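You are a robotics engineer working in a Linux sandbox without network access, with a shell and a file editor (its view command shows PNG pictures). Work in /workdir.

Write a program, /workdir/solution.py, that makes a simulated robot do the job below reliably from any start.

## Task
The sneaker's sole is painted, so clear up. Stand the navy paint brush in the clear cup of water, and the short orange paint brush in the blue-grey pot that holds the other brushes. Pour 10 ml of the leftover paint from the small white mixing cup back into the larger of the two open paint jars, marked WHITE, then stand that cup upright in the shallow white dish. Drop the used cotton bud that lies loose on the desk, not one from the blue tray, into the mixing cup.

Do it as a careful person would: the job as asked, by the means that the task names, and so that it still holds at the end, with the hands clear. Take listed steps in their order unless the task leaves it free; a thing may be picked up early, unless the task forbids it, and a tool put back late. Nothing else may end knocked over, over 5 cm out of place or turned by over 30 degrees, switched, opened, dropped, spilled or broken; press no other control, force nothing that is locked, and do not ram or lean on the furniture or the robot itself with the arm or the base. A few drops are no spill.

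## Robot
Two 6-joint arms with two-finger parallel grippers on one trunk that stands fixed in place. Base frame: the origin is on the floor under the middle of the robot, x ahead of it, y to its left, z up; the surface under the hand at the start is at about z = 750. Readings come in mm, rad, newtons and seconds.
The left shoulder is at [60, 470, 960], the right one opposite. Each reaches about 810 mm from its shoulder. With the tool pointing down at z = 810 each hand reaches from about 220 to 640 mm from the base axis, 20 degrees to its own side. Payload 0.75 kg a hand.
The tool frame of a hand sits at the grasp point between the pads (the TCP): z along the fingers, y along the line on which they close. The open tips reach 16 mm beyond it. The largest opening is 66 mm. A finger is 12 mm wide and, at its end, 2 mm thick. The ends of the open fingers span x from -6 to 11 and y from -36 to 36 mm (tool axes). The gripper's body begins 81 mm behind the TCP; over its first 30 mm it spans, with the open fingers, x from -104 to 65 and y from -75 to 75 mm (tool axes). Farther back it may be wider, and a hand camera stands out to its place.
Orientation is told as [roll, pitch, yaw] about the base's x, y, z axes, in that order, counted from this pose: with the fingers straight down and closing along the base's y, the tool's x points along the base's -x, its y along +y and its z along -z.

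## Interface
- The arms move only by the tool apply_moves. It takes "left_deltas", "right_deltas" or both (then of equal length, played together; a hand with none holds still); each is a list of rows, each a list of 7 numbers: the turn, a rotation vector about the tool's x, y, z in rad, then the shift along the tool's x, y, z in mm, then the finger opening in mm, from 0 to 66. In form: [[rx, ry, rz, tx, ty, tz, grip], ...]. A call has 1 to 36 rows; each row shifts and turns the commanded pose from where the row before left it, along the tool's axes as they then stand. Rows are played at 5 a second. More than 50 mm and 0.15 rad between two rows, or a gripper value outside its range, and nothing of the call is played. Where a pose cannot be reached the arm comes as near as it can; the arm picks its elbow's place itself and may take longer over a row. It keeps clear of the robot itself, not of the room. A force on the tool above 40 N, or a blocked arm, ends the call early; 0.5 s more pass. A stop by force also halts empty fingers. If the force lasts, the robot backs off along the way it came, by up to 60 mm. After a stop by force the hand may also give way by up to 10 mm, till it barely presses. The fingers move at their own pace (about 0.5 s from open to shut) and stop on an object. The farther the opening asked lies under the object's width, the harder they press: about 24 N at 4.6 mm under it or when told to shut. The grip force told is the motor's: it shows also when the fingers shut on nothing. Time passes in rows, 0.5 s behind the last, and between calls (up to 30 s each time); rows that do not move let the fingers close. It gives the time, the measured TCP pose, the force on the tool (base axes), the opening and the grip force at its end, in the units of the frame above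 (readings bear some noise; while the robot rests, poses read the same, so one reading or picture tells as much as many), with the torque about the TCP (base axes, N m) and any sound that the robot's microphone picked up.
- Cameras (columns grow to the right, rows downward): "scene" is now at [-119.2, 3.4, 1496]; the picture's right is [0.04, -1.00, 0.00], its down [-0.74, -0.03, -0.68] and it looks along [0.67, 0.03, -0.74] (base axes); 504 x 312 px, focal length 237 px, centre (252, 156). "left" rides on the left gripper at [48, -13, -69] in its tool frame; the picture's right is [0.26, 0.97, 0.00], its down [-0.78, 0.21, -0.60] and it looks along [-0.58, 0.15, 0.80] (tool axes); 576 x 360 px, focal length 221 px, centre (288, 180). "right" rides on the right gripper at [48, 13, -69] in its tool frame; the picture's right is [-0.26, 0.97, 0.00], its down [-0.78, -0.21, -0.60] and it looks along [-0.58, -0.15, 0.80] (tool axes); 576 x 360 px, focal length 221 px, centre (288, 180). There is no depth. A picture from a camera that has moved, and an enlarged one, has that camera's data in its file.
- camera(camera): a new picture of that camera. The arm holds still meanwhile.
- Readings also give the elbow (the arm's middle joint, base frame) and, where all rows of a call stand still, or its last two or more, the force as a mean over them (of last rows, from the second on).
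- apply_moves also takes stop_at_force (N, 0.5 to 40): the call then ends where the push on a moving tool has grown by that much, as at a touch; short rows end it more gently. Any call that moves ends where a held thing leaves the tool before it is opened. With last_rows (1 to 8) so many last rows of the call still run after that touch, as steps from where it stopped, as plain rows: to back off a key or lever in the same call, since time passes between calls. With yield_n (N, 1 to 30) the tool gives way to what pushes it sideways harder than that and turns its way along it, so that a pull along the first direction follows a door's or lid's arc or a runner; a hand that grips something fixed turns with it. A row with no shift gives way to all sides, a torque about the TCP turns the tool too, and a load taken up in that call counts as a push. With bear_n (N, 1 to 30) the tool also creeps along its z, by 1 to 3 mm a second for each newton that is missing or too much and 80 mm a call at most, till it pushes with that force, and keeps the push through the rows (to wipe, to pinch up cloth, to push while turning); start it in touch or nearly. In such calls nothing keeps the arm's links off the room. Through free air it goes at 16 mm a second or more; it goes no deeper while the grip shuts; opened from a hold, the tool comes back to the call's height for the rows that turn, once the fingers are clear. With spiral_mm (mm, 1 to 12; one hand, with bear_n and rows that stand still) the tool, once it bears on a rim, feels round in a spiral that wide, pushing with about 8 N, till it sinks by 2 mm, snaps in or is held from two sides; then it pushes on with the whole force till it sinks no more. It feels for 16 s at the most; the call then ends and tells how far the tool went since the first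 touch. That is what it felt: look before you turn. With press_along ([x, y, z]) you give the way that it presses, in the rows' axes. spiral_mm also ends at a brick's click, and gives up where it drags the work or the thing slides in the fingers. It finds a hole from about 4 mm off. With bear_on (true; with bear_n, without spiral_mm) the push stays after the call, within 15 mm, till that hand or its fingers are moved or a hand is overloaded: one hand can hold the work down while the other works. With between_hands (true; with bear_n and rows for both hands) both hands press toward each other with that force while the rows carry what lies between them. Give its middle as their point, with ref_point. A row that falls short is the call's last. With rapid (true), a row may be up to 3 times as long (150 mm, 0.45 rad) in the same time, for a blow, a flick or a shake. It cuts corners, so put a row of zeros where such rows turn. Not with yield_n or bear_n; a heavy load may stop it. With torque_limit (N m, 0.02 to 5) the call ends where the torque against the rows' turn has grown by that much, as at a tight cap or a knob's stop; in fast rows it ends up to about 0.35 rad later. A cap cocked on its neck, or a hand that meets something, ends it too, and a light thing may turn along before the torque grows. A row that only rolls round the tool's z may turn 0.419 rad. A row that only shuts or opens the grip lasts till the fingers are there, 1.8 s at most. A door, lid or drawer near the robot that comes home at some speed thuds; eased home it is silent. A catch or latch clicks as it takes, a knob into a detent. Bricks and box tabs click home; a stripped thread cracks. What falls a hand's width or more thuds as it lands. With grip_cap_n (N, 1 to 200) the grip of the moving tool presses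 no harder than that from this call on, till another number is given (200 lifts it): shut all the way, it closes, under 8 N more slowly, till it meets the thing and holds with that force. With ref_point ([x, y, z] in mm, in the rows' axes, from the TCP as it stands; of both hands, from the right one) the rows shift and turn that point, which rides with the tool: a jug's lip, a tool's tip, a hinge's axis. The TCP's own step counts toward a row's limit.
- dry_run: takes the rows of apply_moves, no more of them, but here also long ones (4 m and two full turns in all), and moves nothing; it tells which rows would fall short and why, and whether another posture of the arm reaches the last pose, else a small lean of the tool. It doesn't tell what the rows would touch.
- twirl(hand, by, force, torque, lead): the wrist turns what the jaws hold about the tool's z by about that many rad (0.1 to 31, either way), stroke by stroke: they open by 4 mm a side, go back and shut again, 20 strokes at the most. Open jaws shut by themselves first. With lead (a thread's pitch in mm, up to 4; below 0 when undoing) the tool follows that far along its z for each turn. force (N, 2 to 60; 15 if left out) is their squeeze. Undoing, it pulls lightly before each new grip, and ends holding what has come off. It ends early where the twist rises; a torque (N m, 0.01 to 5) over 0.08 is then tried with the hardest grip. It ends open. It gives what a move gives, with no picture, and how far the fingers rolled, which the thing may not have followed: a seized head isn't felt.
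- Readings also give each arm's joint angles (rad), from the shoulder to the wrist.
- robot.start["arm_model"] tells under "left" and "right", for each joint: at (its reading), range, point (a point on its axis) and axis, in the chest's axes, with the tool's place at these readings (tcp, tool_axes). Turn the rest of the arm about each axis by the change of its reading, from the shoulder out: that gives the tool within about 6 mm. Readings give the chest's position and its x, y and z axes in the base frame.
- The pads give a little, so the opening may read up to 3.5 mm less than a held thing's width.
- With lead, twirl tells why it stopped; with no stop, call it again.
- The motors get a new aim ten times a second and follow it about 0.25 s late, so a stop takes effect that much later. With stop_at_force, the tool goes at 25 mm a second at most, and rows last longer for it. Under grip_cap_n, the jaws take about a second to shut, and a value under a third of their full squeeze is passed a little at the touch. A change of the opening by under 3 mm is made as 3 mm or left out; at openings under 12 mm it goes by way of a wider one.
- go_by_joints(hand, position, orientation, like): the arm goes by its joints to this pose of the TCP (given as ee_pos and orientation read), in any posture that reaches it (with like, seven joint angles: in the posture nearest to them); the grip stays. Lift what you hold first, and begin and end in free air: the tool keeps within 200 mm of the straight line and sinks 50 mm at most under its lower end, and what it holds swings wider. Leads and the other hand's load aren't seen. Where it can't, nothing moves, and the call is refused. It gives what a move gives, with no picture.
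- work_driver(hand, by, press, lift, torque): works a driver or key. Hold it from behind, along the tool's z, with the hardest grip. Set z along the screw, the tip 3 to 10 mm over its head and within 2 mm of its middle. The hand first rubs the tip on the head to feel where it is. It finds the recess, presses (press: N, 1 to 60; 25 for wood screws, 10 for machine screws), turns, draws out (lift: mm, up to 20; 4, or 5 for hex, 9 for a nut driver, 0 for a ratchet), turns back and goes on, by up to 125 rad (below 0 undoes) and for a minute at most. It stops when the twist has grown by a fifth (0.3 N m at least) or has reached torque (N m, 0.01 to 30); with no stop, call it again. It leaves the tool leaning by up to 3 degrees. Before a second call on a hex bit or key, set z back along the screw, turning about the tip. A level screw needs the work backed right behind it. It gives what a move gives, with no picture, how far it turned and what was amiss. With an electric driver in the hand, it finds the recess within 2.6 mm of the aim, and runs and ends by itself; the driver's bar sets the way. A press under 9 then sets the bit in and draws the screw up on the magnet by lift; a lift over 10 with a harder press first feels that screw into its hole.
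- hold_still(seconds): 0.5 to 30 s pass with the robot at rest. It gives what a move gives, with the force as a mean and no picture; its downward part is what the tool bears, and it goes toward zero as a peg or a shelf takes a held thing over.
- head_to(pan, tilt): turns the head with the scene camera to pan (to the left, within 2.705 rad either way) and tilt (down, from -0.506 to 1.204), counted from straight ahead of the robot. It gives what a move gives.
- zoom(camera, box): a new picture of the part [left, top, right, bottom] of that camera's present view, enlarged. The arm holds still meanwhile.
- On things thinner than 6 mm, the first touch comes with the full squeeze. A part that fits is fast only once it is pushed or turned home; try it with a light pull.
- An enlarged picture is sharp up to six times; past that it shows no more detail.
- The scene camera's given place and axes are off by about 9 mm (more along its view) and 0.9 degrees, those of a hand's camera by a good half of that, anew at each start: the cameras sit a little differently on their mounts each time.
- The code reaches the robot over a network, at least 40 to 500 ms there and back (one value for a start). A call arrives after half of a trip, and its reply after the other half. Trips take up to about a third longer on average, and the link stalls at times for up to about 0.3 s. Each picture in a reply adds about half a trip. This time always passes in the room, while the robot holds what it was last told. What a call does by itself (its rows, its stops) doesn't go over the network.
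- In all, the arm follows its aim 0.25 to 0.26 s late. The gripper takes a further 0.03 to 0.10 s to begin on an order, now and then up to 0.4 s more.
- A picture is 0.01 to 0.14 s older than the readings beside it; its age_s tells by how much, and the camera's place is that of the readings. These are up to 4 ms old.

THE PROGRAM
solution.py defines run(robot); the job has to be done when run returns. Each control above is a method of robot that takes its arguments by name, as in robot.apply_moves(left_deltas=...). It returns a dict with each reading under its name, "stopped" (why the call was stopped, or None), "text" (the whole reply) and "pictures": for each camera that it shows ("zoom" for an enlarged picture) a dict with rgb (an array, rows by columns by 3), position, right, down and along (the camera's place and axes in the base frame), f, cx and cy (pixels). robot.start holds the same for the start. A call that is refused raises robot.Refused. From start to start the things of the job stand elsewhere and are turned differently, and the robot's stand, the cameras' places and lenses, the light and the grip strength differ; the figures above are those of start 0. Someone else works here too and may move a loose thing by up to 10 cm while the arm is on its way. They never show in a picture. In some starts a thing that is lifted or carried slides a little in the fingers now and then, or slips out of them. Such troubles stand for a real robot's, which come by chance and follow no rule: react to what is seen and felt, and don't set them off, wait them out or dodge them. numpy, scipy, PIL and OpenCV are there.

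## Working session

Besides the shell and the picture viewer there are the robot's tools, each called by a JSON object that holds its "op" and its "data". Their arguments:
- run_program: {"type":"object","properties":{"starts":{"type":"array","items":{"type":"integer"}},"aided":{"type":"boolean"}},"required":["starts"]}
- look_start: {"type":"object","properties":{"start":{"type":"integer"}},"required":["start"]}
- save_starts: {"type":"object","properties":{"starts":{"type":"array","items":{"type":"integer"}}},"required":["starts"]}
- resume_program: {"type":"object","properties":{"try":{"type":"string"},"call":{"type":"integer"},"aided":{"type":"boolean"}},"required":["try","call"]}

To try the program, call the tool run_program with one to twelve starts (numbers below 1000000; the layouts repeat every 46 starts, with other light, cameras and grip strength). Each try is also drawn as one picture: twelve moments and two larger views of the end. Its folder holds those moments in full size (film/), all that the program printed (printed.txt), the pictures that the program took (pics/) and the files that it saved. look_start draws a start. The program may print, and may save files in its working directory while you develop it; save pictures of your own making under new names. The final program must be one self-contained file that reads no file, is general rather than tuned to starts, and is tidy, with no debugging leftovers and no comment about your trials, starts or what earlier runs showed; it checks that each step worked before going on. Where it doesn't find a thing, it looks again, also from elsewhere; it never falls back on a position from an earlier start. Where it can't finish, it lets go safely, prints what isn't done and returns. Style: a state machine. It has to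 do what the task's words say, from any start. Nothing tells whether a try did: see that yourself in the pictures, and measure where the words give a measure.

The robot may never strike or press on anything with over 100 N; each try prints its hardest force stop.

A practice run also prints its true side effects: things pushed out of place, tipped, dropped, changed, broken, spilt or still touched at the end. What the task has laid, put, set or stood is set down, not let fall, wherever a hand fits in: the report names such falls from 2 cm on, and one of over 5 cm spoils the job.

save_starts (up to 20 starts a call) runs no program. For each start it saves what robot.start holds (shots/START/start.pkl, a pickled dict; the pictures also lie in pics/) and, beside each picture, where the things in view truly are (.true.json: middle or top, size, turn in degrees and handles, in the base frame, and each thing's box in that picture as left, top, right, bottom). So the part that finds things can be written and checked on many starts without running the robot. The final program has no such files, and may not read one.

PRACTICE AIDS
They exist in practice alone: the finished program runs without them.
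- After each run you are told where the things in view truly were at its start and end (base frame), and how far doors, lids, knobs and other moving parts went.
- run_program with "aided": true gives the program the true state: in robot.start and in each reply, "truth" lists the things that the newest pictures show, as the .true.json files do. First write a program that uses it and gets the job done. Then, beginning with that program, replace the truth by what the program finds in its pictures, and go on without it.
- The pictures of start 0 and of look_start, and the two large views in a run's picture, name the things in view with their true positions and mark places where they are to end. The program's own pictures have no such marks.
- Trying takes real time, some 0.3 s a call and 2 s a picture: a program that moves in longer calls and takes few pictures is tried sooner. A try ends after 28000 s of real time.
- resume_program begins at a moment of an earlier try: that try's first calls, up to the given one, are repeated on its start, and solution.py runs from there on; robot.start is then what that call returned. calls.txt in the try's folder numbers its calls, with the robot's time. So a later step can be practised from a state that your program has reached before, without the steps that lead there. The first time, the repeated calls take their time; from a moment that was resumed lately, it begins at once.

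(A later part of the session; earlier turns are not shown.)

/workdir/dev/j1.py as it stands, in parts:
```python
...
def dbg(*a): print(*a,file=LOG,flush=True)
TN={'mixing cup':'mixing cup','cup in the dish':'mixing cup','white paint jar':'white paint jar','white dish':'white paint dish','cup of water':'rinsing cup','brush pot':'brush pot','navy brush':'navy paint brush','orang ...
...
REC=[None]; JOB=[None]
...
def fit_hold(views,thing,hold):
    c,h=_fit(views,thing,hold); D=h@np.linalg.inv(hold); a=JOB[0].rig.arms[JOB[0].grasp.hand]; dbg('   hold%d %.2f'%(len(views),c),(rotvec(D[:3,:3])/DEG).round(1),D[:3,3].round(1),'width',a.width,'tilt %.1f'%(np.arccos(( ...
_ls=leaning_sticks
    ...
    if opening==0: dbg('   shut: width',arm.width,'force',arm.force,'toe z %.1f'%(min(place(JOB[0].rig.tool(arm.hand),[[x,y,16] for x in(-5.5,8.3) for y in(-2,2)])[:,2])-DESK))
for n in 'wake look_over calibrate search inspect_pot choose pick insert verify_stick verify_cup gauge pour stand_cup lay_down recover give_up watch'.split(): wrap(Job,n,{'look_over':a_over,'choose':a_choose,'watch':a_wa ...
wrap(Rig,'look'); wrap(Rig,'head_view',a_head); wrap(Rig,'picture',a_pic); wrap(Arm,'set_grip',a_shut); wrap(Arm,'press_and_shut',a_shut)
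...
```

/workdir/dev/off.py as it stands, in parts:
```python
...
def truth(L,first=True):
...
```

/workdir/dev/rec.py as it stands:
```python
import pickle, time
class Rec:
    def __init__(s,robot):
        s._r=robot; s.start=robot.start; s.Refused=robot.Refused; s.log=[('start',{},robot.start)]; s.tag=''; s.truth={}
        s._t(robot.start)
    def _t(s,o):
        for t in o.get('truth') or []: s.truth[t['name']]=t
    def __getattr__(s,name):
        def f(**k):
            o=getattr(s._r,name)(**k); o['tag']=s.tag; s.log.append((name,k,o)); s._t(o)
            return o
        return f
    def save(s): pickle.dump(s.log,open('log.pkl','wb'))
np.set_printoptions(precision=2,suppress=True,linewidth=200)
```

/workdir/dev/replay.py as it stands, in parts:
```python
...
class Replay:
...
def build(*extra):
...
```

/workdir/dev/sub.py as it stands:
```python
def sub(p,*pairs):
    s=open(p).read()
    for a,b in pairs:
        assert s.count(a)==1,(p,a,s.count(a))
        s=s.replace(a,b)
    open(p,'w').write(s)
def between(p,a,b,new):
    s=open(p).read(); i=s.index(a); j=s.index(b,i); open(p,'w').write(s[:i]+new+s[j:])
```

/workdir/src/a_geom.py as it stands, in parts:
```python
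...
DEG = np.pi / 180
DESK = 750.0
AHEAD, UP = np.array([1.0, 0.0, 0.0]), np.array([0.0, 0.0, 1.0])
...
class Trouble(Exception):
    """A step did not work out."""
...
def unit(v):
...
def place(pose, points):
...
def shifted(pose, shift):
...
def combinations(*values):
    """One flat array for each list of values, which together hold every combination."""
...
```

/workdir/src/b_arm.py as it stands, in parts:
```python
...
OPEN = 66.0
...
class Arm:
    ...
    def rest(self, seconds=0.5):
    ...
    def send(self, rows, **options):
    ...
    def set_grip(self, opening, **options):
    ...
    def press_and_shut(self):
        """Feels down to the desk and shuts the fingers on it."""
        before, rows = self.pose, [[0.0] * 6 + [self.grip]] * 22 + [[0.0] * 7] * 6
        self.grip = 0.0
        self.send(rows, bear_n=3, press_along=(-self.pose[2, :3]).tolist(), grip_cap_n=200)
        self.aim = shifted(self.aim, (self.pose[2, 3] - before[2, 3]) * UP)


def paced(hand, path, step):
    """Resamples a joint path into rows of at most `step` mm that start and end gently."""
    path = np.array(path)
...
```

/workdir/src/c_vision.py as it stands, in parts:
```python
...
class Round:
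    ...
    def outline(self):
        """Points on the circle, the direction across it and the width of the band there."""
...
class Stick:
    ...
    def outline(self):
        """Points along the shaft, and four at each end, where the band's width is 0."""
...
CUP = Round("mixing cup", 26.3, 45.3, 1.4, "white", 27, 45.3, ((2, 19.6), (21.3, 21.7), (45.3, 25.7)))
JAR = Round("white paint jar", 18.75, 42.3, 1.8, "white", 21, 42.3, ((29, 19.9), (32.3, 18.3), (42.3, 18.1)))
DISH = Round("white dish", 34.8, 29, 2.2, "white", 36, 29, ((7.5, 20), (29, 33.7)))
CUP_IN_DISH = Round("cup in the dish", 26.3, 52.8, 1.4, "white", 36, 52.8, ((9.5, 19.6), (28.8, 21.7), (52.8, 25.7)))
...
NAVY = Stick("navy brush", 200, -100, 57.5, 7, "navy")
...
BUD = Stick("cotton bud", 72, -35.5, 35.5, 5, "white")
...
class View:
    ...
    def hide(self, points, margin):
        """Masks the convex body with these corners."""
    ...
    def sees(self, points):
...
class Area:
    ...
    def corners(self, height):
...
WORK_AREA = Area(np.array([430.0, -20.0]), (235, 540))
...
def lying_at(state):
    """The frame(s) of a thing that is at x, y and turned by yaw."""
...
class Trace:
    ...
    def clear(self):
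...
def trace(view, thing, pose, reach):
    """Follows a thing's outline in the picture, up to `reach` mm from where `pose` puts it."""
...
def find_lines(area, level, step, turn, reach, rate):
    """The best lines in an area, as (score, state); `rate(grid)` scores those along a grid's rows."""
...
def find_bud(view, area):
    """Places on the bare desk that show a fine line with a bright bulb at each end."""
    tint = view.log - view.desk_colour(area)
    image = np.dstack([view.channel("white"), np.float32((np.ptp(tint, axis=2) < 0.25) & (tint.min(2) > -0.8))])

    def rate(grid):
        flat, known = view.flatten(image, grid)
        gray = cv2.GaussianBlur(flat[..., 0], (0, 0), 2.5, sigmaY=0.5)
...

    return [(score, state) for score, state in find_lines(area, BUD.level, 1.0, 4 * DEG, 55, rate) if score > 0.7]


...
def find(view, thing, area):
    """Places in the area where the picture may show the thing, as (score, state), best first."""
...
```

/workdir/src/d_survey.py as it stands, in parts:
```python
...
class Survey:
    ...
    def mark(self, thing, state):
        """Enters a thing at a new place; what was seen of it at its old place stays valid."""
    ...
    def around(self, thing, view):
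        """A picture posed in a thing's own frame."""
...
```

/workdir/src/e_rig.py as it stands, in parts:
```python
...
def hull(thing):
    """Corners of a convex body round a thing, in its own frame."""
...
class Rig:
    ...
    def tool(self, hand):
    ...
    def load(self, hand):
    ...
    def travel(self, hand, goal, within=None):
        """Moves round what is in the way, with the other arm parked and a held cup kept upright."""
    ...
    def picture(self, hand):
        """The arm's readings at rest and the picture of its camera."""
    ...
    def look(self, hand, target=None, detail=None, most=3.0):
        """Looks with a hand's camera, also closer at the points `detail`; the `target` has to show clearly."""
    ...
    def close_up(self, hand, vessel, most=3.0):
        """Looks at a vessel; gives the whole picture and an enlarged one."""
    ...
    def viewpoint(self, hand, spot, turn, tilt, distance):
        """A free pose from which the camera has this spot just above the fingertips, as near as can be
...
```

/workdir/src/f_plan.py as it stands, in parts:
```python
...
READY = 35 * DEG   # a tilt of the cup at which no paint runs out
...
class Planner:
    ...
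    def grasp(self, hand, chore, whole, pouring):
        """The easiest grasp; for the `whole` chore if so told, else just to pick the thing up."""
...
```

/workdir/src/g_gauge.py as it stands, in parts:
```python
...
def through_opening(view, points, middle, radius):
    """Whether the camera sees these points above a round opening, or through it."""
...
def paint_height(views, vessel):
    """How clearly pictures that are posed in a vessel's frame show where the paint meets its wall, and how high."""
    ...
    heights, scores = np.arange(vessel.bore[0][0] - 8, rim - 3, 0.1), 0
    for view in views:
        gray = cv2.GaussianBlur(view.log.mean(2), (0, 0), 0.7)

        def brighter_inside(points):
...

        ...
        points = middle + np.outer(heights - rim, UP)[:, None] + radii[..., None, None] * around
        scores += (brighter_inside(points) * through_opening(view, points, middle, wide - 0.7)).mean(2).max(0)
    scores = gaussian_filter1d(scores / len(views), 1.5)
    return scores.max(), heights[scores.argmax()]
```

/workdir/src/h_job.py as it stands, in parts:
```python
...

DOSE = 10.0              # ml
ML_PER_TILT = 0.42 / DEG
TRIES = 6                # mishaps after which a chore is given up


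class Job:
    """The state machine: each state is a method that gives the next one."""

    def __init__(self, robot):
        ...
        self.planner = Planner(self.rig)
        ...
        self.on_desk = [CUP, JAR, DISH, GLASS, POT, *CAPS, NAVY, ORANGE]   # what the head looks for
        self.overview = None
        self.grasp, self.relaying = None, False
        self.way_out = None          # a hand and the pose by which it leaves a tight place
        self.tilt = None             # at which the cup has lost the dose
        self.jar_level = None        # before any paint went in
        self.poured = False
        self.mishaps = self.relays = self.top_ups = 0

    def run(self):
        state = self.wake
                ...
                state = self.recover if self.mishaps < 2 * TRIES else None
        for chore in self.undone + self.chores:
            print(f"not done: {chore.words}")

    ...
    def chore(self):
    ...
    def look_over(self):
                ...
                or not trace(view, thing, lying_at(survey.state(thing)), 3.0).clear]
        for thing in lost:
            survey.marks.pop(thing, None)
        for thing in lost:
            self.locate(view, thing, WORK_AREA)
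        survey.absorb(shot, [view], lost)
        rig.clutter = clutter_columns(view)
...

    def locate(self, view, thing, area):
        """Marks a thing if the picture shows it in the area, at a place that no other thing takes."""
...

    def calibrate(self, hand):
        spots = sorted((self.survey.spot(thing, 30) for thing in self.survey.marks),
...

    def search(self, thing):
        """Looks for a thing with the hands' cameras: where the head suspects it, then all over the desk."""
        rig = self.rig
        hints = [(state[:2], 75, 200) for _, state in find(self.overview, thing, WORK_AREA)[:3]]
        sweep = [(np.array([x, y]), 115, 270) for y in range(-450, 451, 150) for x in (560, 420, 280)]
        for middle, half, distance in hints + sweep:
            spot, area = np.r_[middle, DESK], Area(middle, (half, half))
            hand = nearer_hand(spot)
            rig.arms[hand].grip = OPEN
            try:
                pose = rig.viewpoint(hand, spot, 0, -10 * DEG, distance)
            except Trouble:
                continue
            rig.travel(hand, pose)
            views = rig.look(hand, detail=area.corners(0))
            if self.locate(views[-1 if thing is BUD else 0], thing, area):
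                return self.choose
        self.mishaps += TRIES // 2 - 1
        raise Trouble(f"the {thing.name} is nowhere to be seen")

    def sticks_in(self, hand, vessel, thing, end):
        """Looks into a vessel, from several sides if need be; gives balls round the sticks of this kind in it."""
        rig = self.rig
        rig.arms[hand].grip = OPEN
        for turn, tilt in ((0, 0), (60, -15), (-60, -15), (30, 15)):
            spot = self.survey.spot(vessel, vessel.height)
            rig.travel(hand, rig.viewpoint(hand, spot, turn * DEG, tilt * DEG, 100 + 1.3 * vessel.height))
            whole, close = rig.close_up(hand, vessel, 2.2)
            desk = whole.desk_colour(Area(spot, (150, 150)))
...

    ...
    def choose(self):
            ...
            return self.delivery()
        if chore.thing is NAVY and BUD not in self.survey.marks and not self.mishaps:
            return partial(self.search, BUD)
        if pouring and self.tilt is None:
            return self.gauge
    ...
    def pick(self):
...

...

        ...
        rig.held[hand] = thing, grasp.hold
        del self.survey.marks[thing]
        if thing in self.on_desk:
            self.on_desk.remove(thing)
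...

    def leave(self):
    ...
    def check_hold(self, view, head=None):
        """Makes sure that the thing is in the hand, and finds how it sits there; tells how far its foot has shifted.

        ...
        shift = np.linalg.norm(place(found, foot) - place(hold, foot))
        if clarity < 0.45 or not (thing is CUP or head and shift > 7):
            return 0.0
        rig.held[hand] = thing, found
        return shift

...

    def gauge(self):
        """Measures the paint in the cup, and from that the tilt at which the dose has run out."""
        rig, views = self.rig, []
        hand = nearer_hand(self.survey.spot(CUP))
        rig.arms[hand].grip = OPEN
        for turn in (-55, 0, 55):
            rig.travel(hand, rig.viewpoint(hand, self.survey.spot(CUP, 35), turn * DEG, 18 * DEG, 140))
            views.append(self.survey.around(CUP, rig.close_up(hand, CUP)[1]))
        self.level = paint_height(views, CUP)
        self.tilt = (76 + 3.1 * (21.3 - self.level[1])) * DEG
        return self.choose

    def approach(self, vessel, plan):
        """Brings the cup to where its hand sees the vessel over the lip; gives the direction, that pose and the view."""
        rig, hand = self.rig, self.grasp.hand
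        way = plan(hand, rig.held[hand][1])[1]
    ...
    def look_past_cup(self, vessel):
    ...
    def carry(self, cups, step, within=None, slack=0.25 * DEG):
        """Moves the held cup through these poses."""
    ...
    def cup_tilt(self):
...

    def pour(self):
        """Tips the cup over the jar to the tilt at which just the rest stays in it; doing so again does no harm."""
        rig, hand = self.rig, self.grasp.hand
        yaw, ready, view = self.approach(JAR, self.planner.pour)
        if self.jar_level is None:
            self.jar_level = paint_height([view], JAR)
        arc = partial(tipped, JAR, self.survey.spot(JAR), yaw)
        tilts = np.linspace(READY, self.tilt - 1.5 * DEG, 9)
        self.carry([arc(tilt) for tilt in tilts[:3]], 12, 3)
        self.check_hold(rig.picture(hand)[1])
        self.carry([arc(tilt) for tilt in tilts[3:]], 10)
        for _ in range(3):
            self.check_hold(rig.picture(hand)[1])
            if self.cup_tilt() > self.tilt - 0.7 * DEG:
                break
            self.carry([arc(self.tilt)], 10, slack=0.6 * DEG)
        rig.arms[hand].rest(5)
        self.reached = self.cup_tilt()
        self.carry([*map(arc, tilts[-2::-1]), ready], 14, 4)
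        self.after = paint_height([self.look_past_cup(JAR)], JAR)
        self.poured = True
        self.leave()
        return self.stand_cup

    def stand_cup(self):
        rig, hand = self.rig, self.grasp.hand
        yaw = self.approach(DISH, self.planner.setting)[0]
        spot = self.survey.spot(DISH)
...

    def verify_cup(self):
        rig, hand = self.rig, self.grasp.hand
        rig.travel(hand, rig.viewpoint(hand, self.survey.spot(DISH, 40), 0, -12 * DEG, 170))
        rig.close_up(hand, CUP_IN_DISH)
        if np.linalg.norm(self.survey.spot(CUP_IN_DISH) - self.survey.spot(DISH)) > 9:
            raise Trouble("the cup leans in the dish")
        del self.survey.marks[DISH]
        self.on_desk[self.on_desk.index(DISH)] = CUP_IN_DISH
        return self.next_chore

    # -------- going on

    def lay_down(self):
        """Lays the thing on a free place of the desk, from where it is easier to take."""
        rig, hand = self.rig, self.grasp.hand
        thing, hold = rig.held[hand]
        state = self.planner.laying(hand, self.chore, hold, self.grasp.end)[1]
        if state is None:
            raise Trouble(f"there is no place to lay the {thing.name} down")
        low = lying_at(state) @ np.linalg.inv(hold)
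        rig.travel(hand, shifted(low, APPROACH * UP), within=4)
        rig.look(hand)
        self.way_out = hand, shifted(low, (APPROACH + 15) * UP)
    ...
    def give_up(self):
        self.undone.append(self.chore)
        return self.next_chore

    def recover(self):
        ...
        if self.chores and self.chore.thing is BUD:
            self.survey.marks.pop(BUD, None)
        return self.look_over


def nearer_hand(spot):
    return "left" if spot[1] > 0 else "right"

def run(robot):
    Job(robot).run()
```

```bash
cd /workdir && cat > tmp/e.py <<'E'
from sub import *
sub('src/b_arm.py',
('''        self.send(rows, bear_n=3, press_along=(-self.pose[2, :3]).tolist(), grip_cap_n=200)
        self.aim = shifted(self.aim, (self.pose[2, 3] - before[2, 3]) * UP)
''','''        try:
            self.send(rows, bear_n=3, press_along=(-self.pose[2, :3]).tolist(), grip_cap_n=200)
            self.aim = shifted(self.aim, (self.pose[2, 3] - before[2, 3]) * UP)
        except Trouble:   # after a stop the fingers barely touch the desk, and have halted
            self.set_grip(0.0)
'''))
sub('src/c_vision.py',
("    return [(score, state) for score, state in find_lines(area, BUD.level, 1.0, 4 * DEG, 55, rate) if score > 0.7]",
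 "    return [(score, state) for score, state in find_lines(area, BUD.level, 1.0, 4 * DEG, 55, rate) if score > 0.5]"))
p='src/h_job.py'
between(p,"DOSE = 10.0","class Job:",'''DOSE = 10.0              # ml
ML_PER_MM = 1.18         # of paint in the mixing cup
TRIES = 6                # mishaps after which a chore is given up


''')
between(p,"        self.overview = None\n","    def run(self):",'''        self.overview = None
        self.hints = {}              # thing: where it was last, if it has been looked for at all
        self.grasp, self.relaying = None, False
        self.way_out = None          # a hand and the pose by which it leaves a tight place
        self.cup_level = self.jar_level = None   # of the paint before any is poured
        self.pours, self.poured = 0, False
        self.mishaps = self.relays = 0

''')
sub(p,
('''        for chore in self.undone + self.chores:
            print(f"not done: {chore.words}")''','''        for words in self.undone + [chore.words for chore in self.chores]:
            print(f"not done: {words}")'''),
("        self.undone.append(self.chore)\n","        self.undone.append(self.chore.words)\n"),
('''        for thing in lost:
            survey.marks.pop(thing, None)
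        for thing in lost:
            self.locate(view, thing, WORK_AREA)
''','''        for thing in lost:
            self.forget(thing)
        for thing in lost:
            self.locate(view, thing, find(view, thing, WORK_AREA))
'''),
('''        if chore.thing is NAVY and BUD not in self.survey.marks and not self.mishaps:
''','''        if BUD not in self.hints:
'''),
("        if pouring and self.tilt is None:","        if pouring and self.cup_level is None:"),
("        del self.survey.marks[thing]\n        if thing in self.on_desk:","        self.forget(thing)\n        if thing in self.on_desk:"),
("            self.survey.marks.pop(BUD, None)\n","            self.forget(BUD)\n"),
('''        if clarity < 0.45 or not (thing is CUP or head and shift > 7):
            return 0.0
''','''        watched = head and views[1].sees(place(found, thing.outline()[0])).mean() > 0.4
        if clarity < 0.4 or not (thing is CUP or watched and shift > 7):
            return 0.0
'''))
between(p,"    def locate(self","    def calibrate(self",'''    def forget(self, thing):
        if thing in self.survey.marks:
            self.hints[thing] = [self.survey.state(thing)[:2]]
            del self.survey.marks[thing]

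    def locate(self, view, thing, candidates):
        """Marks a thing at the first of these places that shows it clearly and that no other thing takes."""
        others = [(self.survey.spot(other), other.girth) for other in self.survey.marks if isinstance(other, Round)]
        for score, state in candidates:
            free = all(np.linalg.norm(state[:2] - spot[:2]) > girth for spot, girth in others)
            if free and (thing is not BUD or score > 0.7) and trace(view, thing, lying_at(state), 3.0).clear:
                self.survey.mark(thing, state)
                return True
        return False

''')
between(p,"    def search(self","    def sticks_in(self",'''    def search(self, thing):
        """Looks for a thing with the hands' cameras: closely where it is suspected, else all over the desk."""
        rig = self.rig
        hints = self.hints.setdefault(thing, []) + [state[:2] for _, state in find(self.overview, thing, WORK_AREA)[:4]]
        sweep = sorted(np.column_stack(combinations((280, 420, 560), range(-450, 451, 150))),
                       key=lambda middle: np.linalg.norm(middle - (self.hints[thing] or [WORK_AREA.middle])[0]))
        while hints or sweep:
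            middle, half, distance = (hints.pop(0), 70, 180) if hints else (sweep.pop(0), 115, 260)
            spot, area = np.r_[middle, DESK], Area(middle, (half, half))
            hand = nearer_hand(spot)
            rig.arms[hand].grip = OPEN
            try:
                pose = rig.viewpoint(hand, spot, (0, 50, -50)[self.mishaps % 3] * DEG, -10 * DEG, distance)
            except Trouble:
                continue
            rig.travel(hand, pose)
            view = rig.look(hand, detail=area.corners(0))[-1 if thing is BUD else 0]
            candidates = find(view, thing, area)
            if self.locate(view, thing, candidates):
                return self.choose
            if half > 100 and thing is BUD:
                hints += [state[:2] for _, state in candidates[:1]]
        if thing is BUD and self.chore.thing is not BUD:
            return self.choose
        self.mishaps += TRIES // 3 + 1
        raise Trouble(f"the {thing.name} is nowhere to be seen")

''')
between(p,"    def gauge(self","    def approach(self",'''    def gauge(self):
        """Measures the paint in the cup from three sides."""
        rig, views = self.rig, []
        hand = nearer_hand(self.survey.spot(CUP))
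        rig.arms[hand].grip = OPEN
        for turn in (-55, 0, 55):
            rig.travel(hand, rig.viewpoint(hand, self.survey.spot(CUP, 35), turn * DEG, 18 * DEG, 140))
            views.append(self.survey.around(CUP, rig.close_up(hand, CUP)[1]))
        clarity, level = paint_height(views, CUP)
        if clarity < 0.2:
            raise Trouble("the paint's edge in the mixing cup does not show")
        self.cup_level = level
        return self.choose

''')
between(p,"    def pour(self","    def stand_cup(self",'''    def pour(self):
        """Tips the cup over the jar to the tilt at which just the rest stays in it; doing so again does no harm."""
        rig, hand, wanted = self.rig, self.grasp.hand, dosing_tilt(self.cup_level)
        yaw, ready, view = self.approach(JAR, self.planner.pour)
        if self.jar_level is None:
            self.jar_level = paint_height([view], JAR)[1]
        arc = partial(tipped, JAR, self.survey.spot(JAR), yaw)
        tilts = np.linspace(READY, wanted - 1.5 * DEG, 9)
        self.carry([arc(tilt) for tilt in tilts[:3]], 12, 3)
        self.check_hold(rig.picture(hand)[1])
        self.carry([arc(tilt) for tilt in tilts[3:]], 10)
        for _ in range(3):
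            self.check_hold(rig.picture(hand)[1])
            if self.cup_tilt() > wanted - 0.7 * DEG:
                break
            self.carry([arc(wanted)], 10, slack=0.6 * DEG)
        rig.arms[hand].rest(5)
        self.carry([*map(arc, tilts[-2::-1]), ready], 14, 4)
        self.pours += 1
        risen = paint_height([self.look_past_cup(JAR)], JAR)[1] - self.jar_level
        self.leave()
        if risen < 3 and self.pours < 2:
            return self.pour
        self.poured, self.mishaps = True, 0
        return self.stand_cup

''')
between(p,"    def verify_cup(self","    # -------- going on",'''    def verify_cup(self):
        """Sees that the cup stands in the middle of the dish, and that the dose has left it."""
        rig, hand, survey = self.rig, self.grasp.hand, self.survey
        try:
            rig.travel(hand, rig.viewpoint(hand, survey.spot(DISH, 40), 0, 3 * DEG, 150))
            view = rig.close_up(hand, CUP_IN_DISH, 2.5)[1]
            view.hide(survey.spot(CUP_IN_DISH) + hull(CUP) + DISH.bore[0][0] * UP, 1)
            dish = trace(view, DISH, lying_at(survey.state(CUP_IN_DISH)), 8.0)
            if dish.shown > 0.3 and dish.quality < 0.6:
                raise Trouble("the dish does not show round the cup")
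        except Trouble:
            del survey.marks[CUP_IN_DISH]
            raise
        view.clear[:] = 1
        dose = ML_PER_MM * (self.cup_level + DISH.bore[0][0] - paint_height([survey.around(CUP_IN_DISH, view)], CUP_IN_DISH)[1])
        if abs(dose - DOSE) > 0.3 * DOSE:
            self.undone.append(f"pour {DOSE:.0f} ml of paint back; about {dose:.0f} ml seem to have left the cup")
        del survey.marks[DISH]
        self.on_desk[self.on_desk.index(DISH)] = CUP_IN_DISH
        return self.next_chore

''')
sub(p,('''def nearer_hand(spot):''','''def dosing_tilt(level):
    """The tilt at which the dose has run out of a cup that was filled to this height."""
    return (76 + 3.1 * (21.3 - level)) * DEG


def nearer_hand(spot):'''))
sub('src/g_gauge.py',('''        scores += (brighter_inside(points) * through_opening(view, points, middle, wide - 0.7)).mean(2).max(0)
    scores = gaussian_filter1d(scores / len(views), 1.5)
''','''        scores += weight * (brighter_inside(points) * through_opening(view, points, middle, wide - 0.7)).mean(2).max(0)
    scores = gaussian_filter1d(scores / sum(weights), 1.5)
'''),
('''    for view in views:
        gray = cv2.GaussianBlur(view.log.mean(2)''','''    weights = [1.01 - unit(view.pose[:3, 3] - rim * UP)[2] ** 2 for view in views]   # from above, heights look alike
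    for view, weight in zip(views, weights):
        gray = cv2.GaussianBlur(view.log.mean(2)'''))
sub('dev/j1.py',("'gauge':lambda j,o:dbg('   tilt %.1f'%(j.tilt/DEG))","'gauge':lambda j,o:dbg('   tilt %.1f'%(dosing_tilt(j.cup_level)/DEG))"))
E
./py tmp/e.py; grep -n "self.tilt\|self.level" src/h_job.py
```

```text
(no output)
```

```bash
cd /workdir && cat > tmp/e.py <<'E'
from sub import *
p='src/h_job.py'
between(p,"    def verify_cup(self","    # -------- going on",'''    def verify_cup(self):
        """Sees, from several sides if need be, that the cup stands in the dish and that the dose has left it."""
        rig, hand, survey = self.rig, self.grasp.hand, self.survey
        spot, floor = survey.spot(DISH), DISH.bore[0][0]
        for turn in (0, 60, -60):
            rig.travel(hand, rig.viewpoint(hand, spot + 40 * UP, turn * DEG, 3 * DEG, 150))
            view = rig.look(hand, detail=spot + hull(CUP_IN_DISH) * [1.3, 1.3, 1.1])[1]
            cup = trace(view, CUP_IN_DISH, lying_at(survey.state(DISH)), 8.0)
            level = paint_height([survey.around(CUP_IN_DISH, view)], CUP_IN_DISH)[1] - floor
            view.hide(survey.spot(CUP_IN_DISH, floor) + hull(CUP), 1)
            if cup.clear and trace(view, DISH, lying_at(survey.state(DISH)), 5.0).clear:
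                break
        else:
            del survey.marks[CUP_IN_DISH]
            raise Trouble("the cup does not show in the dish")
        dose = ML_PER_MM * (self.cup_level - level)
        if abs(dose - DOSE) > 0.3 * DOSE:
            self.undone.append(f"pour {DOSE:.0f} ml of paint back; about {dose:.0f} ml seem to have left the cup")
        del survey.marks[DISH]
        self.on_desk[self.on_desk.index(DISH)] = CUP_IN_DISH
        return self.next_chore

''')
# log true things in the tool frame and moves by others
s=open('dev/j1.py').read()
s=s.replace("def run(robot):",'''_t=Rec._t
def t2(s,o):
    job=JOB[0]
    for t in o.get('truth') or []:
        old=s.truth.get(t['name']); held=[TN[x.name] for x,_ in job.rig.held.values()] if job else []
        if old and t['name'] not in held and t['name'] in TN.values() and np.linalg.norm(np.subtract(old['centre'],t['centre']))>8 and 'clock' in o or old and 'clock' not in o and t['name'] not in held and t['name'] in TN.values() and np.linalg.norm(np.subtract(old['centre'],t['centre']))>8:
            dbg('   MOVED',len(s.log),t['name'],old['centre'],t['centre'],'t',o.get('clock'))
    _t(s,o)
Rec._t=t2
def run(robot):''')
s=s.replace("'tilt %.1f'%(np.arccos((JOB[0].rig.tool(a.hand)@h)[2,2])/DEG) if thing is CUP else ''); return c,h","'tilt %.1f'%(np.arccos((JOB[0].rig.tool(a.hand)@h)[2,2])/DEG) if thing is CUP else '',*([('true',(place(np.linalg.inv(JOB[0].rig.tool(a.hand)),REC[0].truth[TN[thing.name]]['centre'])-place(hold,[0,0,22.6 if thing is CUP else thing.level])).round().tolist())] if REC[0].truth else [])); return c,h")
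open('dev/j1.py','w').write(s)
E
./py tmp/e.py; ./mk dev/rec.py dev/j1.py; cat > tmp/r2.py <<'E'
from replay import *
G=build('rec.py','j1.py'); L=load(sys.argv[1]); R=Replay(L,int(sys.argv[2]))
try: G['run'](R)
except Done: pass
print(open('/tmp/rp/dbg.txt').read())
E
time ./py tmp/r2.py 013_start3 400 | cut -c1-150 | tail -70
```

```text
diverged at 103 zoom {'camera': 'scene', 'box': [264.0, 90.0, 364.8, 152.4]}
== wake:navy t=0 call 1
== look_over:navy t=5 call 5
   cup [0 0] jar [ 0 -1] dish [1 0] water [-2 -1] pot [-5  0] navy [-3  1] orange [-1  1]
== calibrate:navy t=5 call 11 left
== calibrate:navy t=31 call 23 right
== inspect_pot:navy t=56 call 37
   look r 3mm  +2 [ 2.6 -0.6]
   sticks 0.78[-72.   3. 169.] 0.73[-72.  -7. 169.] 0.33[-64.  -4. 178.]
== search:navy t=62 call 41 cotton bud
   buds 0.86[563.  30.] 0.75[ 503. -319.] 0.63[ 530. -250.] 0.60[533. -92.] 0.59[ 514. -117.] 0.58[377. 195.] 0.53[531. -55.] 0.52[234. 287.] 0.51[371
   look l 0mm  +0 
   buds 0.90[563.  26.]
   grasp right  z [ 0.34 -0.16 -0.93] y [ 0.    0.98 -0.17] 1
== pick:navy t=75 call 47
   look r 1mm  +1 [ 1.7 -0.1]
   MOVED 56 navy paint brush [281.0, -258.0, 753.0] [286.0, -253.0, 811.0] t 101.5
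   shut: width 4.9 force [ -0.6  -2.  -11.2] toe z 55.1
   hold1 0.86 [ 0.5 -4.5  0.8] [ 1.  -0.5  2.5] width 4.9  ('true', [6.0, -4.0, -10.0])
== insert:navy t=102 call 68
   look r 2mm  +1 
   watch 0.99/1.0/0.0
   hold2 0.78 [ 0.2 -6.2  0.4] [-0.8 -0.3  2. ] width 4.9  ('true', [1.0, 2.0, -14.0])
   watch 0.00/0.0/0.0
   MOVED 85 navy paint brush [523.0, -99.0, 853.0] [527.0, -100.0, 842.0] t 133.6
== verify_stick:navy t=134 call 89
   look r 1mm  +3 [-0.3  1. ]
   sticks 0.89[ 78. -40. 174.] 0.23[ 86. -16. 174.] 0.20[ 60. -63. 175.]
== look_over:orange t=134 call 93
   cup [4 0] jar [4 0] dish [5 0] water [6 1] pot [6 2] orange [5 0]
   grasp right  z [-0.34  0.   -0.94] y [0. 1. 0.] -1
== pick:orange t=139 call 101
   look r 0mm  +1 [-0.1 -0. ]
   MOVED 105 short orange paint brush [260.0, -68.0, 753.0] [259.0, -69.0, 802.0] t 163.1
   shut: width 5.5 force [-0.2 -0.2 -7.7] toe z 46.0
   hold1 0.90 [ 0.8 -5.2  0. ] [-0.6 -0.5  1.5] width 5.5  ('true', [2.0, 5.0, -2.0])
== insert:orange t=163 call 117
   look r 0mm  +0 
   watch 0.94/1.0/0.5
   hold2 0.64 [-0.   0.5  0.9] [ 0.1 -0.5  1.3] width 5.5  ('true', [-1.0, -6.0, -5.0])

real	0m19.623s
user	0m21.392s
sys	0m0.657s
```

{"op": "run_program", "data": {"starts": [0,1,2,4,5,6], "aided": true}}

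```text
start 0: the program ran to its end; ended at 632 s after 435 calls; force stops 0; side effects: paint dish was pushed out of place; paint dish was dropped, not set down; picture: runs/014_start0/film.png
truly, at the start (base frame, mm): navy paint brush middle [391.0, -273.0, 753.0], turned 79.0 degrees; rinsing cup middle [490.0, -2.0, 793.0], turned -123.0 degrees; short orange paint brush middle [296.0, 21.0, 753.0], turned 166.0 degrees; brush pot middle [505.0, -225.0, 800.0], turned 180.0 degrees; mixing cup middle [343.0, 189.0, 773.0], turned 171.0 degrees; white paint jar middle [439.0, 181.0, 771.0], turned 26.0 degrees; white paint dish middle [314.0, 403.0, 764.0], turned 56.0 degrees; cotton bud middle [514.0, 84.0, 752.0], turned -163.0 degrees; red paint brush middle [485.0, -232.0, 838.0], turned 179.0 degrees; yellow paint brush middle [484.0, -219.0, 837.0], turned -178.0 degrees; wax dauber middle [492.0, -142.0, 785.0], turned -180.0 degrees; yellow jar cap middle [484.0, 346.0, 789.0], turned -90.0 degrees; yellow paint jar middle [484.0, 346.0, 771.0], turned -90.0 degrees; folded cleaning cloth middle [555.0, 210.0, 753.0], its own corners [[617.0, 280.0, 751.0], [610.0, 281.0, 753.0], [611.0, 277.0, 754.0], [615.0, 273.0, 756.0]], 27% lying open; black jar cap middle [486.0, 422.0, 789.0], turned -90.0 degrees; red jar cap middle [547.0, 366.0, 789.0], turned -90.0 degrees
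truly, at the end (base frame, mm): navy paint brush middle [481.0, -33.0, 844.0], turned 69.0 degrees; rinsing cup middle [490.0, -2.0, 793.0], turned -123.0 degrees; short orange paint brush middle [521.0, -220.0, 822.0], turned 74.0 degrees; brush pot middle [505.0, -225.0, 800.0], turned 180.0 degrees; mixing cup middle [292.0, 529.0, 780.0], turned 109.0 degrees; white paint jar middle [439.0, 181.0, 771.0], turned 26.0 degrees; white paint dish middle [293.0, 525.0, 764.0], turned -28.0 degrees; cotton bud middle [281.0, 538.0, 795.0], turned -46.0 degrees; black jar cap middle [486.0, 422.0, 789.0], turned -90.0 degrees; yellow jar cap middle [484.0, 346.0, 789.0], turned -90.0 degrees; black paint jar middle [486.0, 422.0, 771.0], turned -90.0 degrees; yellow paint jar middle [484.0, 346.0, 771.0], turned -90.0 degrees; red jar cap middle [547.0, 366.0, 789.0], turned -90.0 degrees; kitchen scale tare button middle [504.0, -605.0, 769.0], slid to -0.0 (shut 0.0, open 2.0); red paint jar middle [547.0, 366.0, 771.0], turned -90.0 degrees; sponge middle [520.0, 630.0, 766.0]
truly, parts that move: kitchen scale tare button slides from 0 (shut) to 2 (open) mm: -0 at the start, -0 to -0 on the way, -0 at the end; left desk drawer slides from 0 (shut) to 220 (open) mm: 0 at the start, 0 to 0 on the way, 0 at the end; middle desk drawer slides from 0 (shut) to 220 (open) mm: 0 at the start, 0 to 0 on the way, 0 at the end; right desk drawer slides from 0 (shut) to 220 (open) mm: 0 at the start, 0 to 0 on the way, 0 at the end; spare caps drawer slides from 0 (shut) to 120 (open) mm: 0 at the start, 0 to 0 on the way, 0 at the end; eyelets drawer slides from 0 (shut) to 120 (open) mm: 0 at the start, 0 to 0 on the way, 0 at the end
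trouble: the cup does not show in the dish
trouble: no hand can take the mixing cup where it has to go
trouble: no hand can take the mixing cup where it has to go
trouble: no hand can take the mixing cup where it has to go
trouble: no hand can take the mixing cup where it has to go
trouble: no hand can take the mixing cup where it has to go
not done: pour 10 ml of paint back and stand the mixing cup in the dish

start 1: the program ran to its end; ended at 441 s after 278 calls; force stops 2, the hardest at 40 N; side effects: none; picture: runs/014_start1/film.png
truly, at the start (base frame, mm): navy paint brush middle [385.0, -324.0, 753.0], turned 97.0 degrees; rinsing cup middle [460.0, -56.0, 793.0], turned 113.0 degrees; short orange paint brush middle [287.0, -37.0, 753.0], turned -86.0 degrees; brush pot middle [505.0, -325.0, 800.0], turned 180.0 degrees; mixing cup middle [391.0, 81.0, 773.0], turned -84.0 degrees; white paint jar middle [320.0, 89.0, 771.0], turned -12.0 degrees; white paint dish middle [262.0, 199.0, 764.0], turned -133.0 degrees; cotton bud middle [556.0, -80.0, 752.0], turned 34.0 degrees; yellow paint brush middle [484.0, -319.0, 837.0], turned -178.0 degrees; yellow jar cap middle [484.0, 246.0, 789.0], turned -90.0 degrees; yellow paint jar middle [484.0, 246.0, 771.0], turned -90.0 degrees; wax dauber middle [492.0, -242.0, 785.0], turned -180.0 degrees; folded cleaning cloth middle [555.0, 110.0, 753.0], its own corners [[617.0, 180.0, 751.0], [610.0, 181.0, 753.0], [611.0, 177.0, 754.0], [615.0, 173.0, 756.0]], 27% lying open; red jar cap middle [547.0, 266.0, 789.0], turned -90.0 degrees; black jar cap middle [486.0, 322.0, 789.0], turned -90.0 degrees; red paint jar middle [547.0, 266.0, 771.0], turned -90.0 degrees
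truly, at the end (base frame, mm): navy paint brush middle [432.0, -72.0, 845.0], turned 24.0 degrees; rinsing cup middle [460.0, -56.0, 793.0], turned 113.0 degrees; short orange paint brush middle [521.0, -323.0, 821.0], turned -44.0 degrees; brush pot middle [505.0, -325.0, 800.0], turned 180.0 degrees; mixing cup middle [259.0, 203.0, 780.0], turned 146.0 degrees; white paint jar middle [320.0, 89.0, 771.0], turned -12.0 degrees; white paint dish middle [260.0, 202.0, 764.0], turned -132.0 degrees; cotton bud middle [272.0, 193.0, 796.0], turned 158.0 degrees; black jar cap middle [486.0, 322.0, 789.0], turned -90.0 degrees; sponge middle [520.0, 530.0, 766.0]; small spray bottle middle [530.0, 670.0, 862.0], turned -150.0 degrees; black paint jar middle [486.0, 322.0, 771.0], turned -90.0 degrees; yellow jar cap middle [484.0, 246.0, 789.0], turned -90.0 degrees; wax dauber middle [492.0, -242.0, 785.0], turned -180.0 degrees; yellow paint jar middle [484.0, 246.0, 771.0], turned -90.0 degrees; red jar cap middle [547.0, 266.0, 789.0], turned -90.0 degrees
truly, parts that move: right desk drawer slides from 0 (shut) to 220 (open) mm: 0 at the start, 0 to 0 on the way, 0 at the end; small spray bottle trigger turns from 0 (shut) to 20 (open) degrees: -0 at the start, -0 to -0 on the way, -0 at the end; middle desk drawer slides from 0 (shut) to 220 (open) mm: 0 at the start, 0 to 0 on the way, 0 at the end
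trouble: no clear way for the right arm
trouble: the cotton bud is not in the hand

start 2: the program ran to its end; ended at 471 s after 247 calls; force stops 0; side effects: none; picture: runs/014_start2/film.png
truly, at the start (base frame, mm): navy paint brush middle [303.0, -379.0, 753.0], turned -15.0 degrees; rinsing cup middle [457.0, -94.0, 793.0], turned 133.0 degrees; short orange paint brush middle [324.0, -217.0, 753.0], turned -22.0 degrees; brush pot middle [505.0, -275.0, 800.0], turned 180.0 degrees; mixing cup middle [335.0, 107.0, 773.0], turned 68.0 degrees; white paint jar middle [318.0, 179.0, 771.0], turned -171.0 degrees; white paint dish middle [328.0, 353.0, 764.0], turned -180.0 degrees; cotton bud middle [561.0, 17.0, 752.0], turned -10.0 degrees; red paint brush middle [485.0, -282.0, 838.0], turned 179.0 degrees; yellow paint brush middle [484.0, -269.0, 837.0], turned -178.0 degrees; wax dauber middle [492.0, -192.0, 785.0], turned 180.0 degrees; yellow jar cap middle [484.0, 296.0, 789.0], turned -90.0 degrees; open wax tin middle [590.0, -245.0, 760.0], turned 180.0 degrees; folded cleaning cloth middle [555.0, 160.0, 753.0], its own corners [[617.0, 230.0, 751.0], [610.0, 230.0, 753.0], [611.0, 226.0, 754.0], [615.0, 223.0, 756.0]], 27% lying open; yellow paint jar middle [484.0, 296.0, 771.0], turned -90.0 degrees; red jar cap middle [547.0, 316.0, 789.0], turned -90.0 degrees
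truly, at the end (base frame, mm): navy paint brush middle [426.0, -85.0, 844.0], turned -16.0 degrees; rinsing cup middle [457.0, -94.0, 793.0], turned 133.0 degrees; brush pot middle [505.0, -275.0, 800.0], turned 180.0 degrees; mixing cup middle [327.0, 354.0, 780.0], turned 67.0 degrees; white paint jar middle [318.0, 179.0, 771.0], turned -171.0 degrees; white paint dish middle [328.0, 353.0, 764.0], turned -180.0 degrees; cotton bud middle [323.0, 339.0, 796.0], turned 76.0 degrees; black jar cap middle [486.0, 372.0, 789.0], turned -90.0 degrees; black paint jar middle [486.0, 372.0, 771.0], turned -90.0 degrees; yellow jar cap middle [484.0, 296.0, 789.0], turned -90.0 degrees; sponge middle [520.0, 580.0, 766.0]; yellow paint jar middle [484.0, 296.0, 771.0], turned -90.0 degrees; red jar cap middle [547.0, 316.0, 789.0], turned -90.0 degrees; kitchen scale tare button middle [504.0, -655.0, 769.0], slid to -0.0 (shut 0.0, open 2.0); small spray bottle middle [530.0, 720.0, 862.0], turned -150.0 degrees; red paint jar middle [547.0, 316.0, 771.0], turned -90.0 degrees
truly, parts that move: kitchen scale tare button slides from 0 (shut) to 2 (open) mm: -0 at the start, -0 to -0 on the way, -0 at the end; right desk drawer slides from 0 (shut) to 220 (open) mm: 0 at the start, 0 to 0 on the way, 0 at the end
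trouble: the orange brush is not in the hand

start 4: the program ran to its end; ended at 543 s after 308 calls; force stops 0; side effects: none; picture: runs/014_start4/film.png
truly, at the start (base frame, mm): navy paint brush middle [294.0, -228.0, 753.0], turned -91.0 degrees; rinsing cup middle [477.0, -119.0, 793.0], turned -154.0 degrees; short orange paint brush middle [259.0, -158.0, 753.0], turned -92.0 degrees; brush pot middle [505.0, -325.0, 800.0], turned 180.0 degrees; mixing cup middle [405.0, -4.0, 773.0], turned -150.0 degrees; white paint jar middle [440.0, 96.0, 771.0], turned 178.0 degrees; white paint dish middle [371.0, 257.0, 764.0], turned 143.0 degrees; cotton bud middle [573.0, -67.0, 752.0], turned 132.0 degrees; yellow jar cap middle [484.0, 246.0, 789.0], turned -90.0 degrees; yellow paint brush middle [484.0, -319.0, 837.0], turned -178.0 degrees; yellow paint jar middle [484.0, 246.0, 771.0], turned -90.0 degrees; folded cleaning cloth middle [555.0, 110.0, 753.0], its own corners [[617.0, 180.0, 751.0], [610.0, 180.0, 753.0], [611.0, 176.0, 754.0], [615.0, 173.0, 756.0]], 27% lying open; red jar cap middle [547.0, 266.0, 789.0], turned -90.0 degrees; black jar cap middle [486.0, 322.0, 789.0], turned -90.0 degrees; wax dauber middle [492.0, -242.0, 785.0], turned 180.0 degrees; red paint jar middle [547.0, 266.0, 771.0], turned -90.0 degrees
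truly, at the end (base frame, mm): navy paint brush middle [447.0, -131.0, 844.0], turned 13.0 degrees; rinsing cup middle [477.0, -119.0, 793.0], turned -154.0 degrees; brush pot middle [505.0, -325.0, 800.0], turned 180.0 degrees; mixing cup middle [371.0, 259.0, 780.0], turned -107.0 degrees; white paint jar middle [440.0, 96.0, 771.0], turned 178.0 degrees; white paint dish middle [371.0, 257.0, 764.0], turned 143.0 degrees; black jar cap middle [486.0, 322.0, 789.0], turned -90.0 degrees; sponge middle [520.0, 530.0, 766.0]; small spray bottle middle [530.0, 670.0, 862.0], turned -150.0 degrees; black paint jar middle [486.0, 322.0, 771.0], turned -90.0 degrees; yellow jar cap middle [484.0, 246.0, 789.0], turned -90.0 degrees; yellow paint jar middle [484.0, 246.0, 771.0], turned -90.0 degrees; wax dauber middle [492.0, -242.0, 785.0], turned 180.0 degrees; red jar cap middle [547.0, 266.0, 789.0], turned -90.0 degrees; right desk drawer middle [309.0, -535.0, 633.0], slid to 0.0 (shut 0.0, open 220.0); red paint jar middle [547.0, 266.0, 771.0], turned -90.0 degrees
truly, parts that move: middle desk drawer slides from 0 (shut) to 220 (open) mm: 0 at the start, 0 to 0 on the way, 0 at the end; right desk drawer slides from 0 (shut) to 220 (open) mm: 0 at the start, 0 to 0 on the way, 0 at the end; small spray bottle trigger turns from 0 (shut) to 20 (open) degrees: -0 at the start, -0 to -0 on the way, -0 at the end
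trouble: no hand can take the cotton bud where it has to go
trouble: no hand can take the cotton bud where it has to go
trouble: no hand can take the cotton bud where it has to go
trouble: no hand can take the cotton bud where it has to go
trouble: no hand can take the cotton bud where it has to go
trouble: no hand can take the cotton bud where it has to go
not done: drop the cotton bud into the mixing cup

start 5: the program ran to its end; ended at 391 s after 230 calls; force stops 1, the hardest at 54 N; side effects: none; picture: runs/014_start5/film.png
truly, at the start (base frame, mm): navy paint brush middle [371.0, -282.0, 753.0], turned -1.0 degrees; rinsing cup middle [488.0, -12.0, 793.0], turned 92.0 degrees; short orange paint brush middle [372.0, -69.0, 753.0], turned 85.0 degrees; brush pot middle [505.0, -225.0, 800.0], turned 180.0 degrees; mixing cup middle [252.0, 189.0, 773.0], turned -177.0 degrees; white paint jar middle [454.0, 267.0, 771.0], turned -124.0 degrees; white paint dish middle [360.0, 398.0, 764.0], turned 71.0 degrees; cotton bud middle [466.0, 126.0, 752.0], turned -107.0 degrees; red paint brush middle [485.0, -232.0, 838.0], turned 179.0 degrees; yellow paint brush middle [484.0, -219.0, 837.0], turned -178.0 degrees; wax dauber middle [492.0, -142.0, 785.0], turned 180.0 degrees; yellow jar cap middle [484.0, 346.0, 789.0], turned -90.0 degrees; yellow paint jar middle [484.0, 346.0, 771.0], turned -90.0 degrees; black jar cap middle [486.0, 422.0, 789.0], turned -90.0 degrees; red jar cap middle [547.0, 366.0, 789.0], turned -90.0 degrees
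truly, at the end (base frame, mm): navy paint brush middle [519.0, -11.0, 842.0], turned -178.0 degrees; rinsing cup middle [488.0, -12.0, 793.0], turned 92.0 degrees; brush pot middle [505.0, -225.0, 800.0], turned 180.0 degrees; mixing cup middle [359.0, 395.0, 780.0], turned 31.0 degrees; white paint jar middle [454.0, 267.0, 771.0], turned -124.0 degrees; white paint dish middle [360.0, 398.0, 764.0], turned 71.0 degrees; cotton bud middle [349.0, 378.0, 800.0], turned 62.0 degrees; black jar cap middle [486.0, 422.0, 789.0], turned -90.0 degrees; yellow jar cap middle [484.0, 346.0, 789.0], turned -90.0 degrees; black paint jar middle [486.0, 422.0, 771.0], turned -90.0 degrees; yellow paint jar middle [484.0, 346.0, 771.0], turned -90.0 degrees; red jar cap middle [547.0, 366.0, 789.0], turned -90.0 degrees; kitchen scale tare button middle [504.0, -605.0, 769.0], slid to -0.0 (shut 0.0, open 2.0); red paint jar middle [547.0, 366.0, 771.0], turned -90.0 degrees; sponge middle [520.0, 630.0, 766.0]; green jar cap middle [610.0, 378.0, 789.0], turned -90.0 degrees
truly, parts that move: kitchen scale tare button slides from 0 (shut) to 2 (open) mm: -0 at the start, -0 to -0 on the way, -0 at the end; middle desk drawer slides from 0 (shut) to 220 (open) mm: 0 at the start, 0 to 0 on the way, 0 at the end

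start 6: the program ran to its end; ended at 334 s after 234 calls; force stops 0; side effects: none; picture: runs/014_start6/film.png
truly, at the start (base frame, mm): navy paint brush middle [297.0, -205.0, 753.0], turned 112.0 degrees; rinsing cup middle [496.0, -62.0, 793.0], turned 4.0 degrees; short orange paint brush middle [286.0, -47.0, 753.0], turned -161.0 degrees; brush pot middle [505.0, -275.0, 800.0], turned 180.0 degrees; mixing cup middle [426.0, 59.0, 773.0], turned 99.0 degrees; white paint jar middle [353.0, 127.0, 771.0], turned 134.0 degrees; white paint dish middle [237.0, 323.0, 764.0], turned 81.0 degrees; wax dauber middle [492.0, -192.0, 785.0], turned 180.0 degrees; yellow jar cap middle [484.0, 296.0, 789.0], turned -90.0 degrees; yellow paint jar middle [484.0, 296.0, 771.0], turned -90.0 degrees; black jar cap middle [486.0, 372.0, 789.0], turned -90.0 degrees; red jar cap middle [547.0, 316.0, 789.0], turned -90.0 degrees; open wax tin middle [590.0, -245.0, 760.0], turned 180.0 degrees; folded cleaning cloth middle [555.0, 160.0, 753.0], its own corners [[617.0, 230.0, 751.0], [610.0, 230.0, 753.0], [611.0, 226.0, 754.0], [615.0, 223.0, 756.0]], 27% lying open; black paint jar middle [486.0, 372.0, 771.0], turned -90.0 degrees; red paint jar middle [547.0, 316.0, 771.0], turned -90.0 degrees
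truly, at the end (base frame, mm): navy paint brush middle [297.0, -205.0, 753.0], turned 112.0 degrees; rinsing cup middle [496.0, -62.0, 793.0], turned 4.0 degrees; short orange paint brush middle [518.0, -273.0, 821.0], turned 55.0 degrees; brush pot middle [505.0, -275.0, 800.0], turned 180.0 degrees; mixing cup middle [238.0, 324.0, 780.0], turned -34.0 degrees; white paint jar middle [353.0, 127.0, 771.0], turned 134.0 degrees; white paint dish middle [237.0, 323.0, 764.0], turned 81.0 degrees; cotton bud middle [223.0, 325.0, 795.0], turned 0.0 degrees; black jar cap middle [486.0, 372.0, 789.0], turned -90.0 degrees; black paint jar middle [486.0, 372.0, 771.0], turned -90.0 degrees; yellow jar cap middle [484.0, 296.0, 789.0], turned -90.0 degrees; sponge middle [520.0, 580.0, 766.0]; yellow paint jar middle [484.0, 296.0, 771.0], turned -90.0 degrees; small spray bottle middle [530.0, 720.0, 862.0], turned -150.0 degrees; red jar cap middle [547.0, 316.0, 789.0], turned -90.0 degrees; red paint jar middle [547.0, 316.0, 771.0], turned -90.0 degrees
truly, parts that move: small spray bottle trigger turns from 0 (shut) to 20 (open) degrees: -0 at the start, -0 to -0 on the way, -0 at the end; kitchen scale tare button slides from 0 (shut) to 2 (open) mm: -0 at the start, -0 to -0 on the way, -0 at the end; middle desk drawer slides from 0 (shut) to 220 (open) mm: 0 at the start, 0 to 0 on the way, 0 at the end
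trouble: no clear way for the right arm
trouble: no clear way for the right arm
trouble: no clear way for the right arm
trouble: no clear way for the right arm
trouble: no clear way for the right arm
trouble: no clear way for the right arm
not done: stand the navy brush in the cup of water
```

```bash
cd /workdir; sed -n '/== gauge/,/== recover/p' runs/014_start0/dbg.txt | cut -c1-170
```

```text
== gauge:cup t=194 call 113
   look l 2mm  +2 [1.  0.1]
   look l 1mm  +2 [ 0.4 -0.1]
   look l 1mm  +3 [0.2 0.2]
   level cup [ 0.54 21.8 ] [ 0.56 21.5 ] [ 0.5 21.3] [ 0.56 21.9 ]
   tilt 74.5
   grasp left  z [ 0.45  0.12 -0.88] y [-0.26  0.97  0.  ] 1
== pick:cup t=210 call 125
   look l 1mm  +2 [ 0.  -0.1]
   shut: width 49.8 force [-3.2  1.4  5.9] toe z 27.0
   hold1 0.62 [1.  0.5 0.5] [-0.7  0.2  0.2] width 49.6 tilt 1.0 ('true', [-2.0, 5.0, 0.0])
== pour:cup t=224 call 135
   hold1 0.65 [-0.2 -0.2  0.5] [0.3 0.  0. ] width 49.6 tilt 0.3 ('true', [5.0, -6.0, -1.0])
   look l 1mm  +1 [-0.4  0.2]
   hold1 0.50 [-0.2  0.5 -0. ] [-0.2 -0.  -0.3] width 49.6 tilt 35.5 ('true', [5.0, -6.0, -1.0])
   level jar [ 0.29 28.5 ]
   hold1 0.58 [ 0.2 -0.2  0.7] [ 0.1 -0.  -0.1] width 49.6 tilt 44.0 ('true', [5.0, -4.0, -0.0])
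   hold1 0.61 [ 0.4 -0.5 -0. ] [0.1 0.  0.2] width 49.8 tilt 72.3 ('true', [4.0, -4.0, 1.0])
   hold1 0.61 [0.2 0.  0.5] [ 0. -0.  0.] width 49.8 tilt 74.7 ('true', [4.0, -4.0, 2.0])
   look l 1mm  +1 [-0.2  0.1]
   hold1 0.53 [-0.   0.7  0.7] [-0.3 -0.  -0. ] width 49.8 tilt 35.7 ('true', [5.0, -5.0, -1.0])
   level jar [ 0.3 37.7]
== stand_cup:cup t=276 call 159
   hold1 0.69 [-0.  -2.7  0.4] [-3.7  0.1 -5. ] width 48.2 tilt 2.7 ('true', [-8.0, 1.0, -5.0])
   look l 1mm  +1 [0.7 0.3]
   hold1 0.53 [-0.  -0.   0.2] [ 0.2 -0.  -0.7] width 48.0 tilt 35.2 ('true', [-4.0, 3.0, -1.0])
   hold1 0.65 [0.7 0.2 0.7] [-0.2 -0.   0.7] width 48.0 tilt 0.3 ('true', [-4.0, 3.0, 2.0])
   MOVED 176 mixing cup [315.0, 400.0, 780.0] [314.0, 401.0, 792.0] t 313.1
   MOVED 176 white paint dish [315.0, 402.0, 765.0] [314.0, 403.0, 776.0] t 313.1
   MOVED 177 mixing cup [314.0, 401.0, 792.0] [315.0, 400.0, 837.0] t 315.3
   MOVED 177 white paint dish [314.0, 403.0, 776.0] [315.0, 402.0, 822.0] t 315.3
== verify_cup:cup t=315 call 177
   MOVED 178 mixing cup [315.0, 400.0, 837.0] [309.0, 405.0, 851.0] t 319.7
   MOVED 178 white paint dish [315.0, 402.0, 822.0] [306.0, 407.0, 836.0] t 319.7
   look l 1mm dish 0.35/1.0 cupd 0.48/1.0 +2 
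   level cupd [ 0.06 39.9 ]
   MOVED 182 white paint dish [306.0, 407.0, 835.0] [309.0, 399.0, 835.0] t 324.4
   look l 0mm dish 0.27/1.0 cupd 0.41/1.0 +0 
   level cupd [-0.  49.7]
   MOVED 186 white paint dish [309.0, 399.0, 835.0] [313.0, 410.0, 835.0] t 331.1
   look l 0mm dish 0.36/1.0 cupd 0.53/1.0 +1 
   level cupd [ 0.11 47.6 ]
   !! Trouble('the cup does not show in the dish')
== recover:cup t=332 call 189
```

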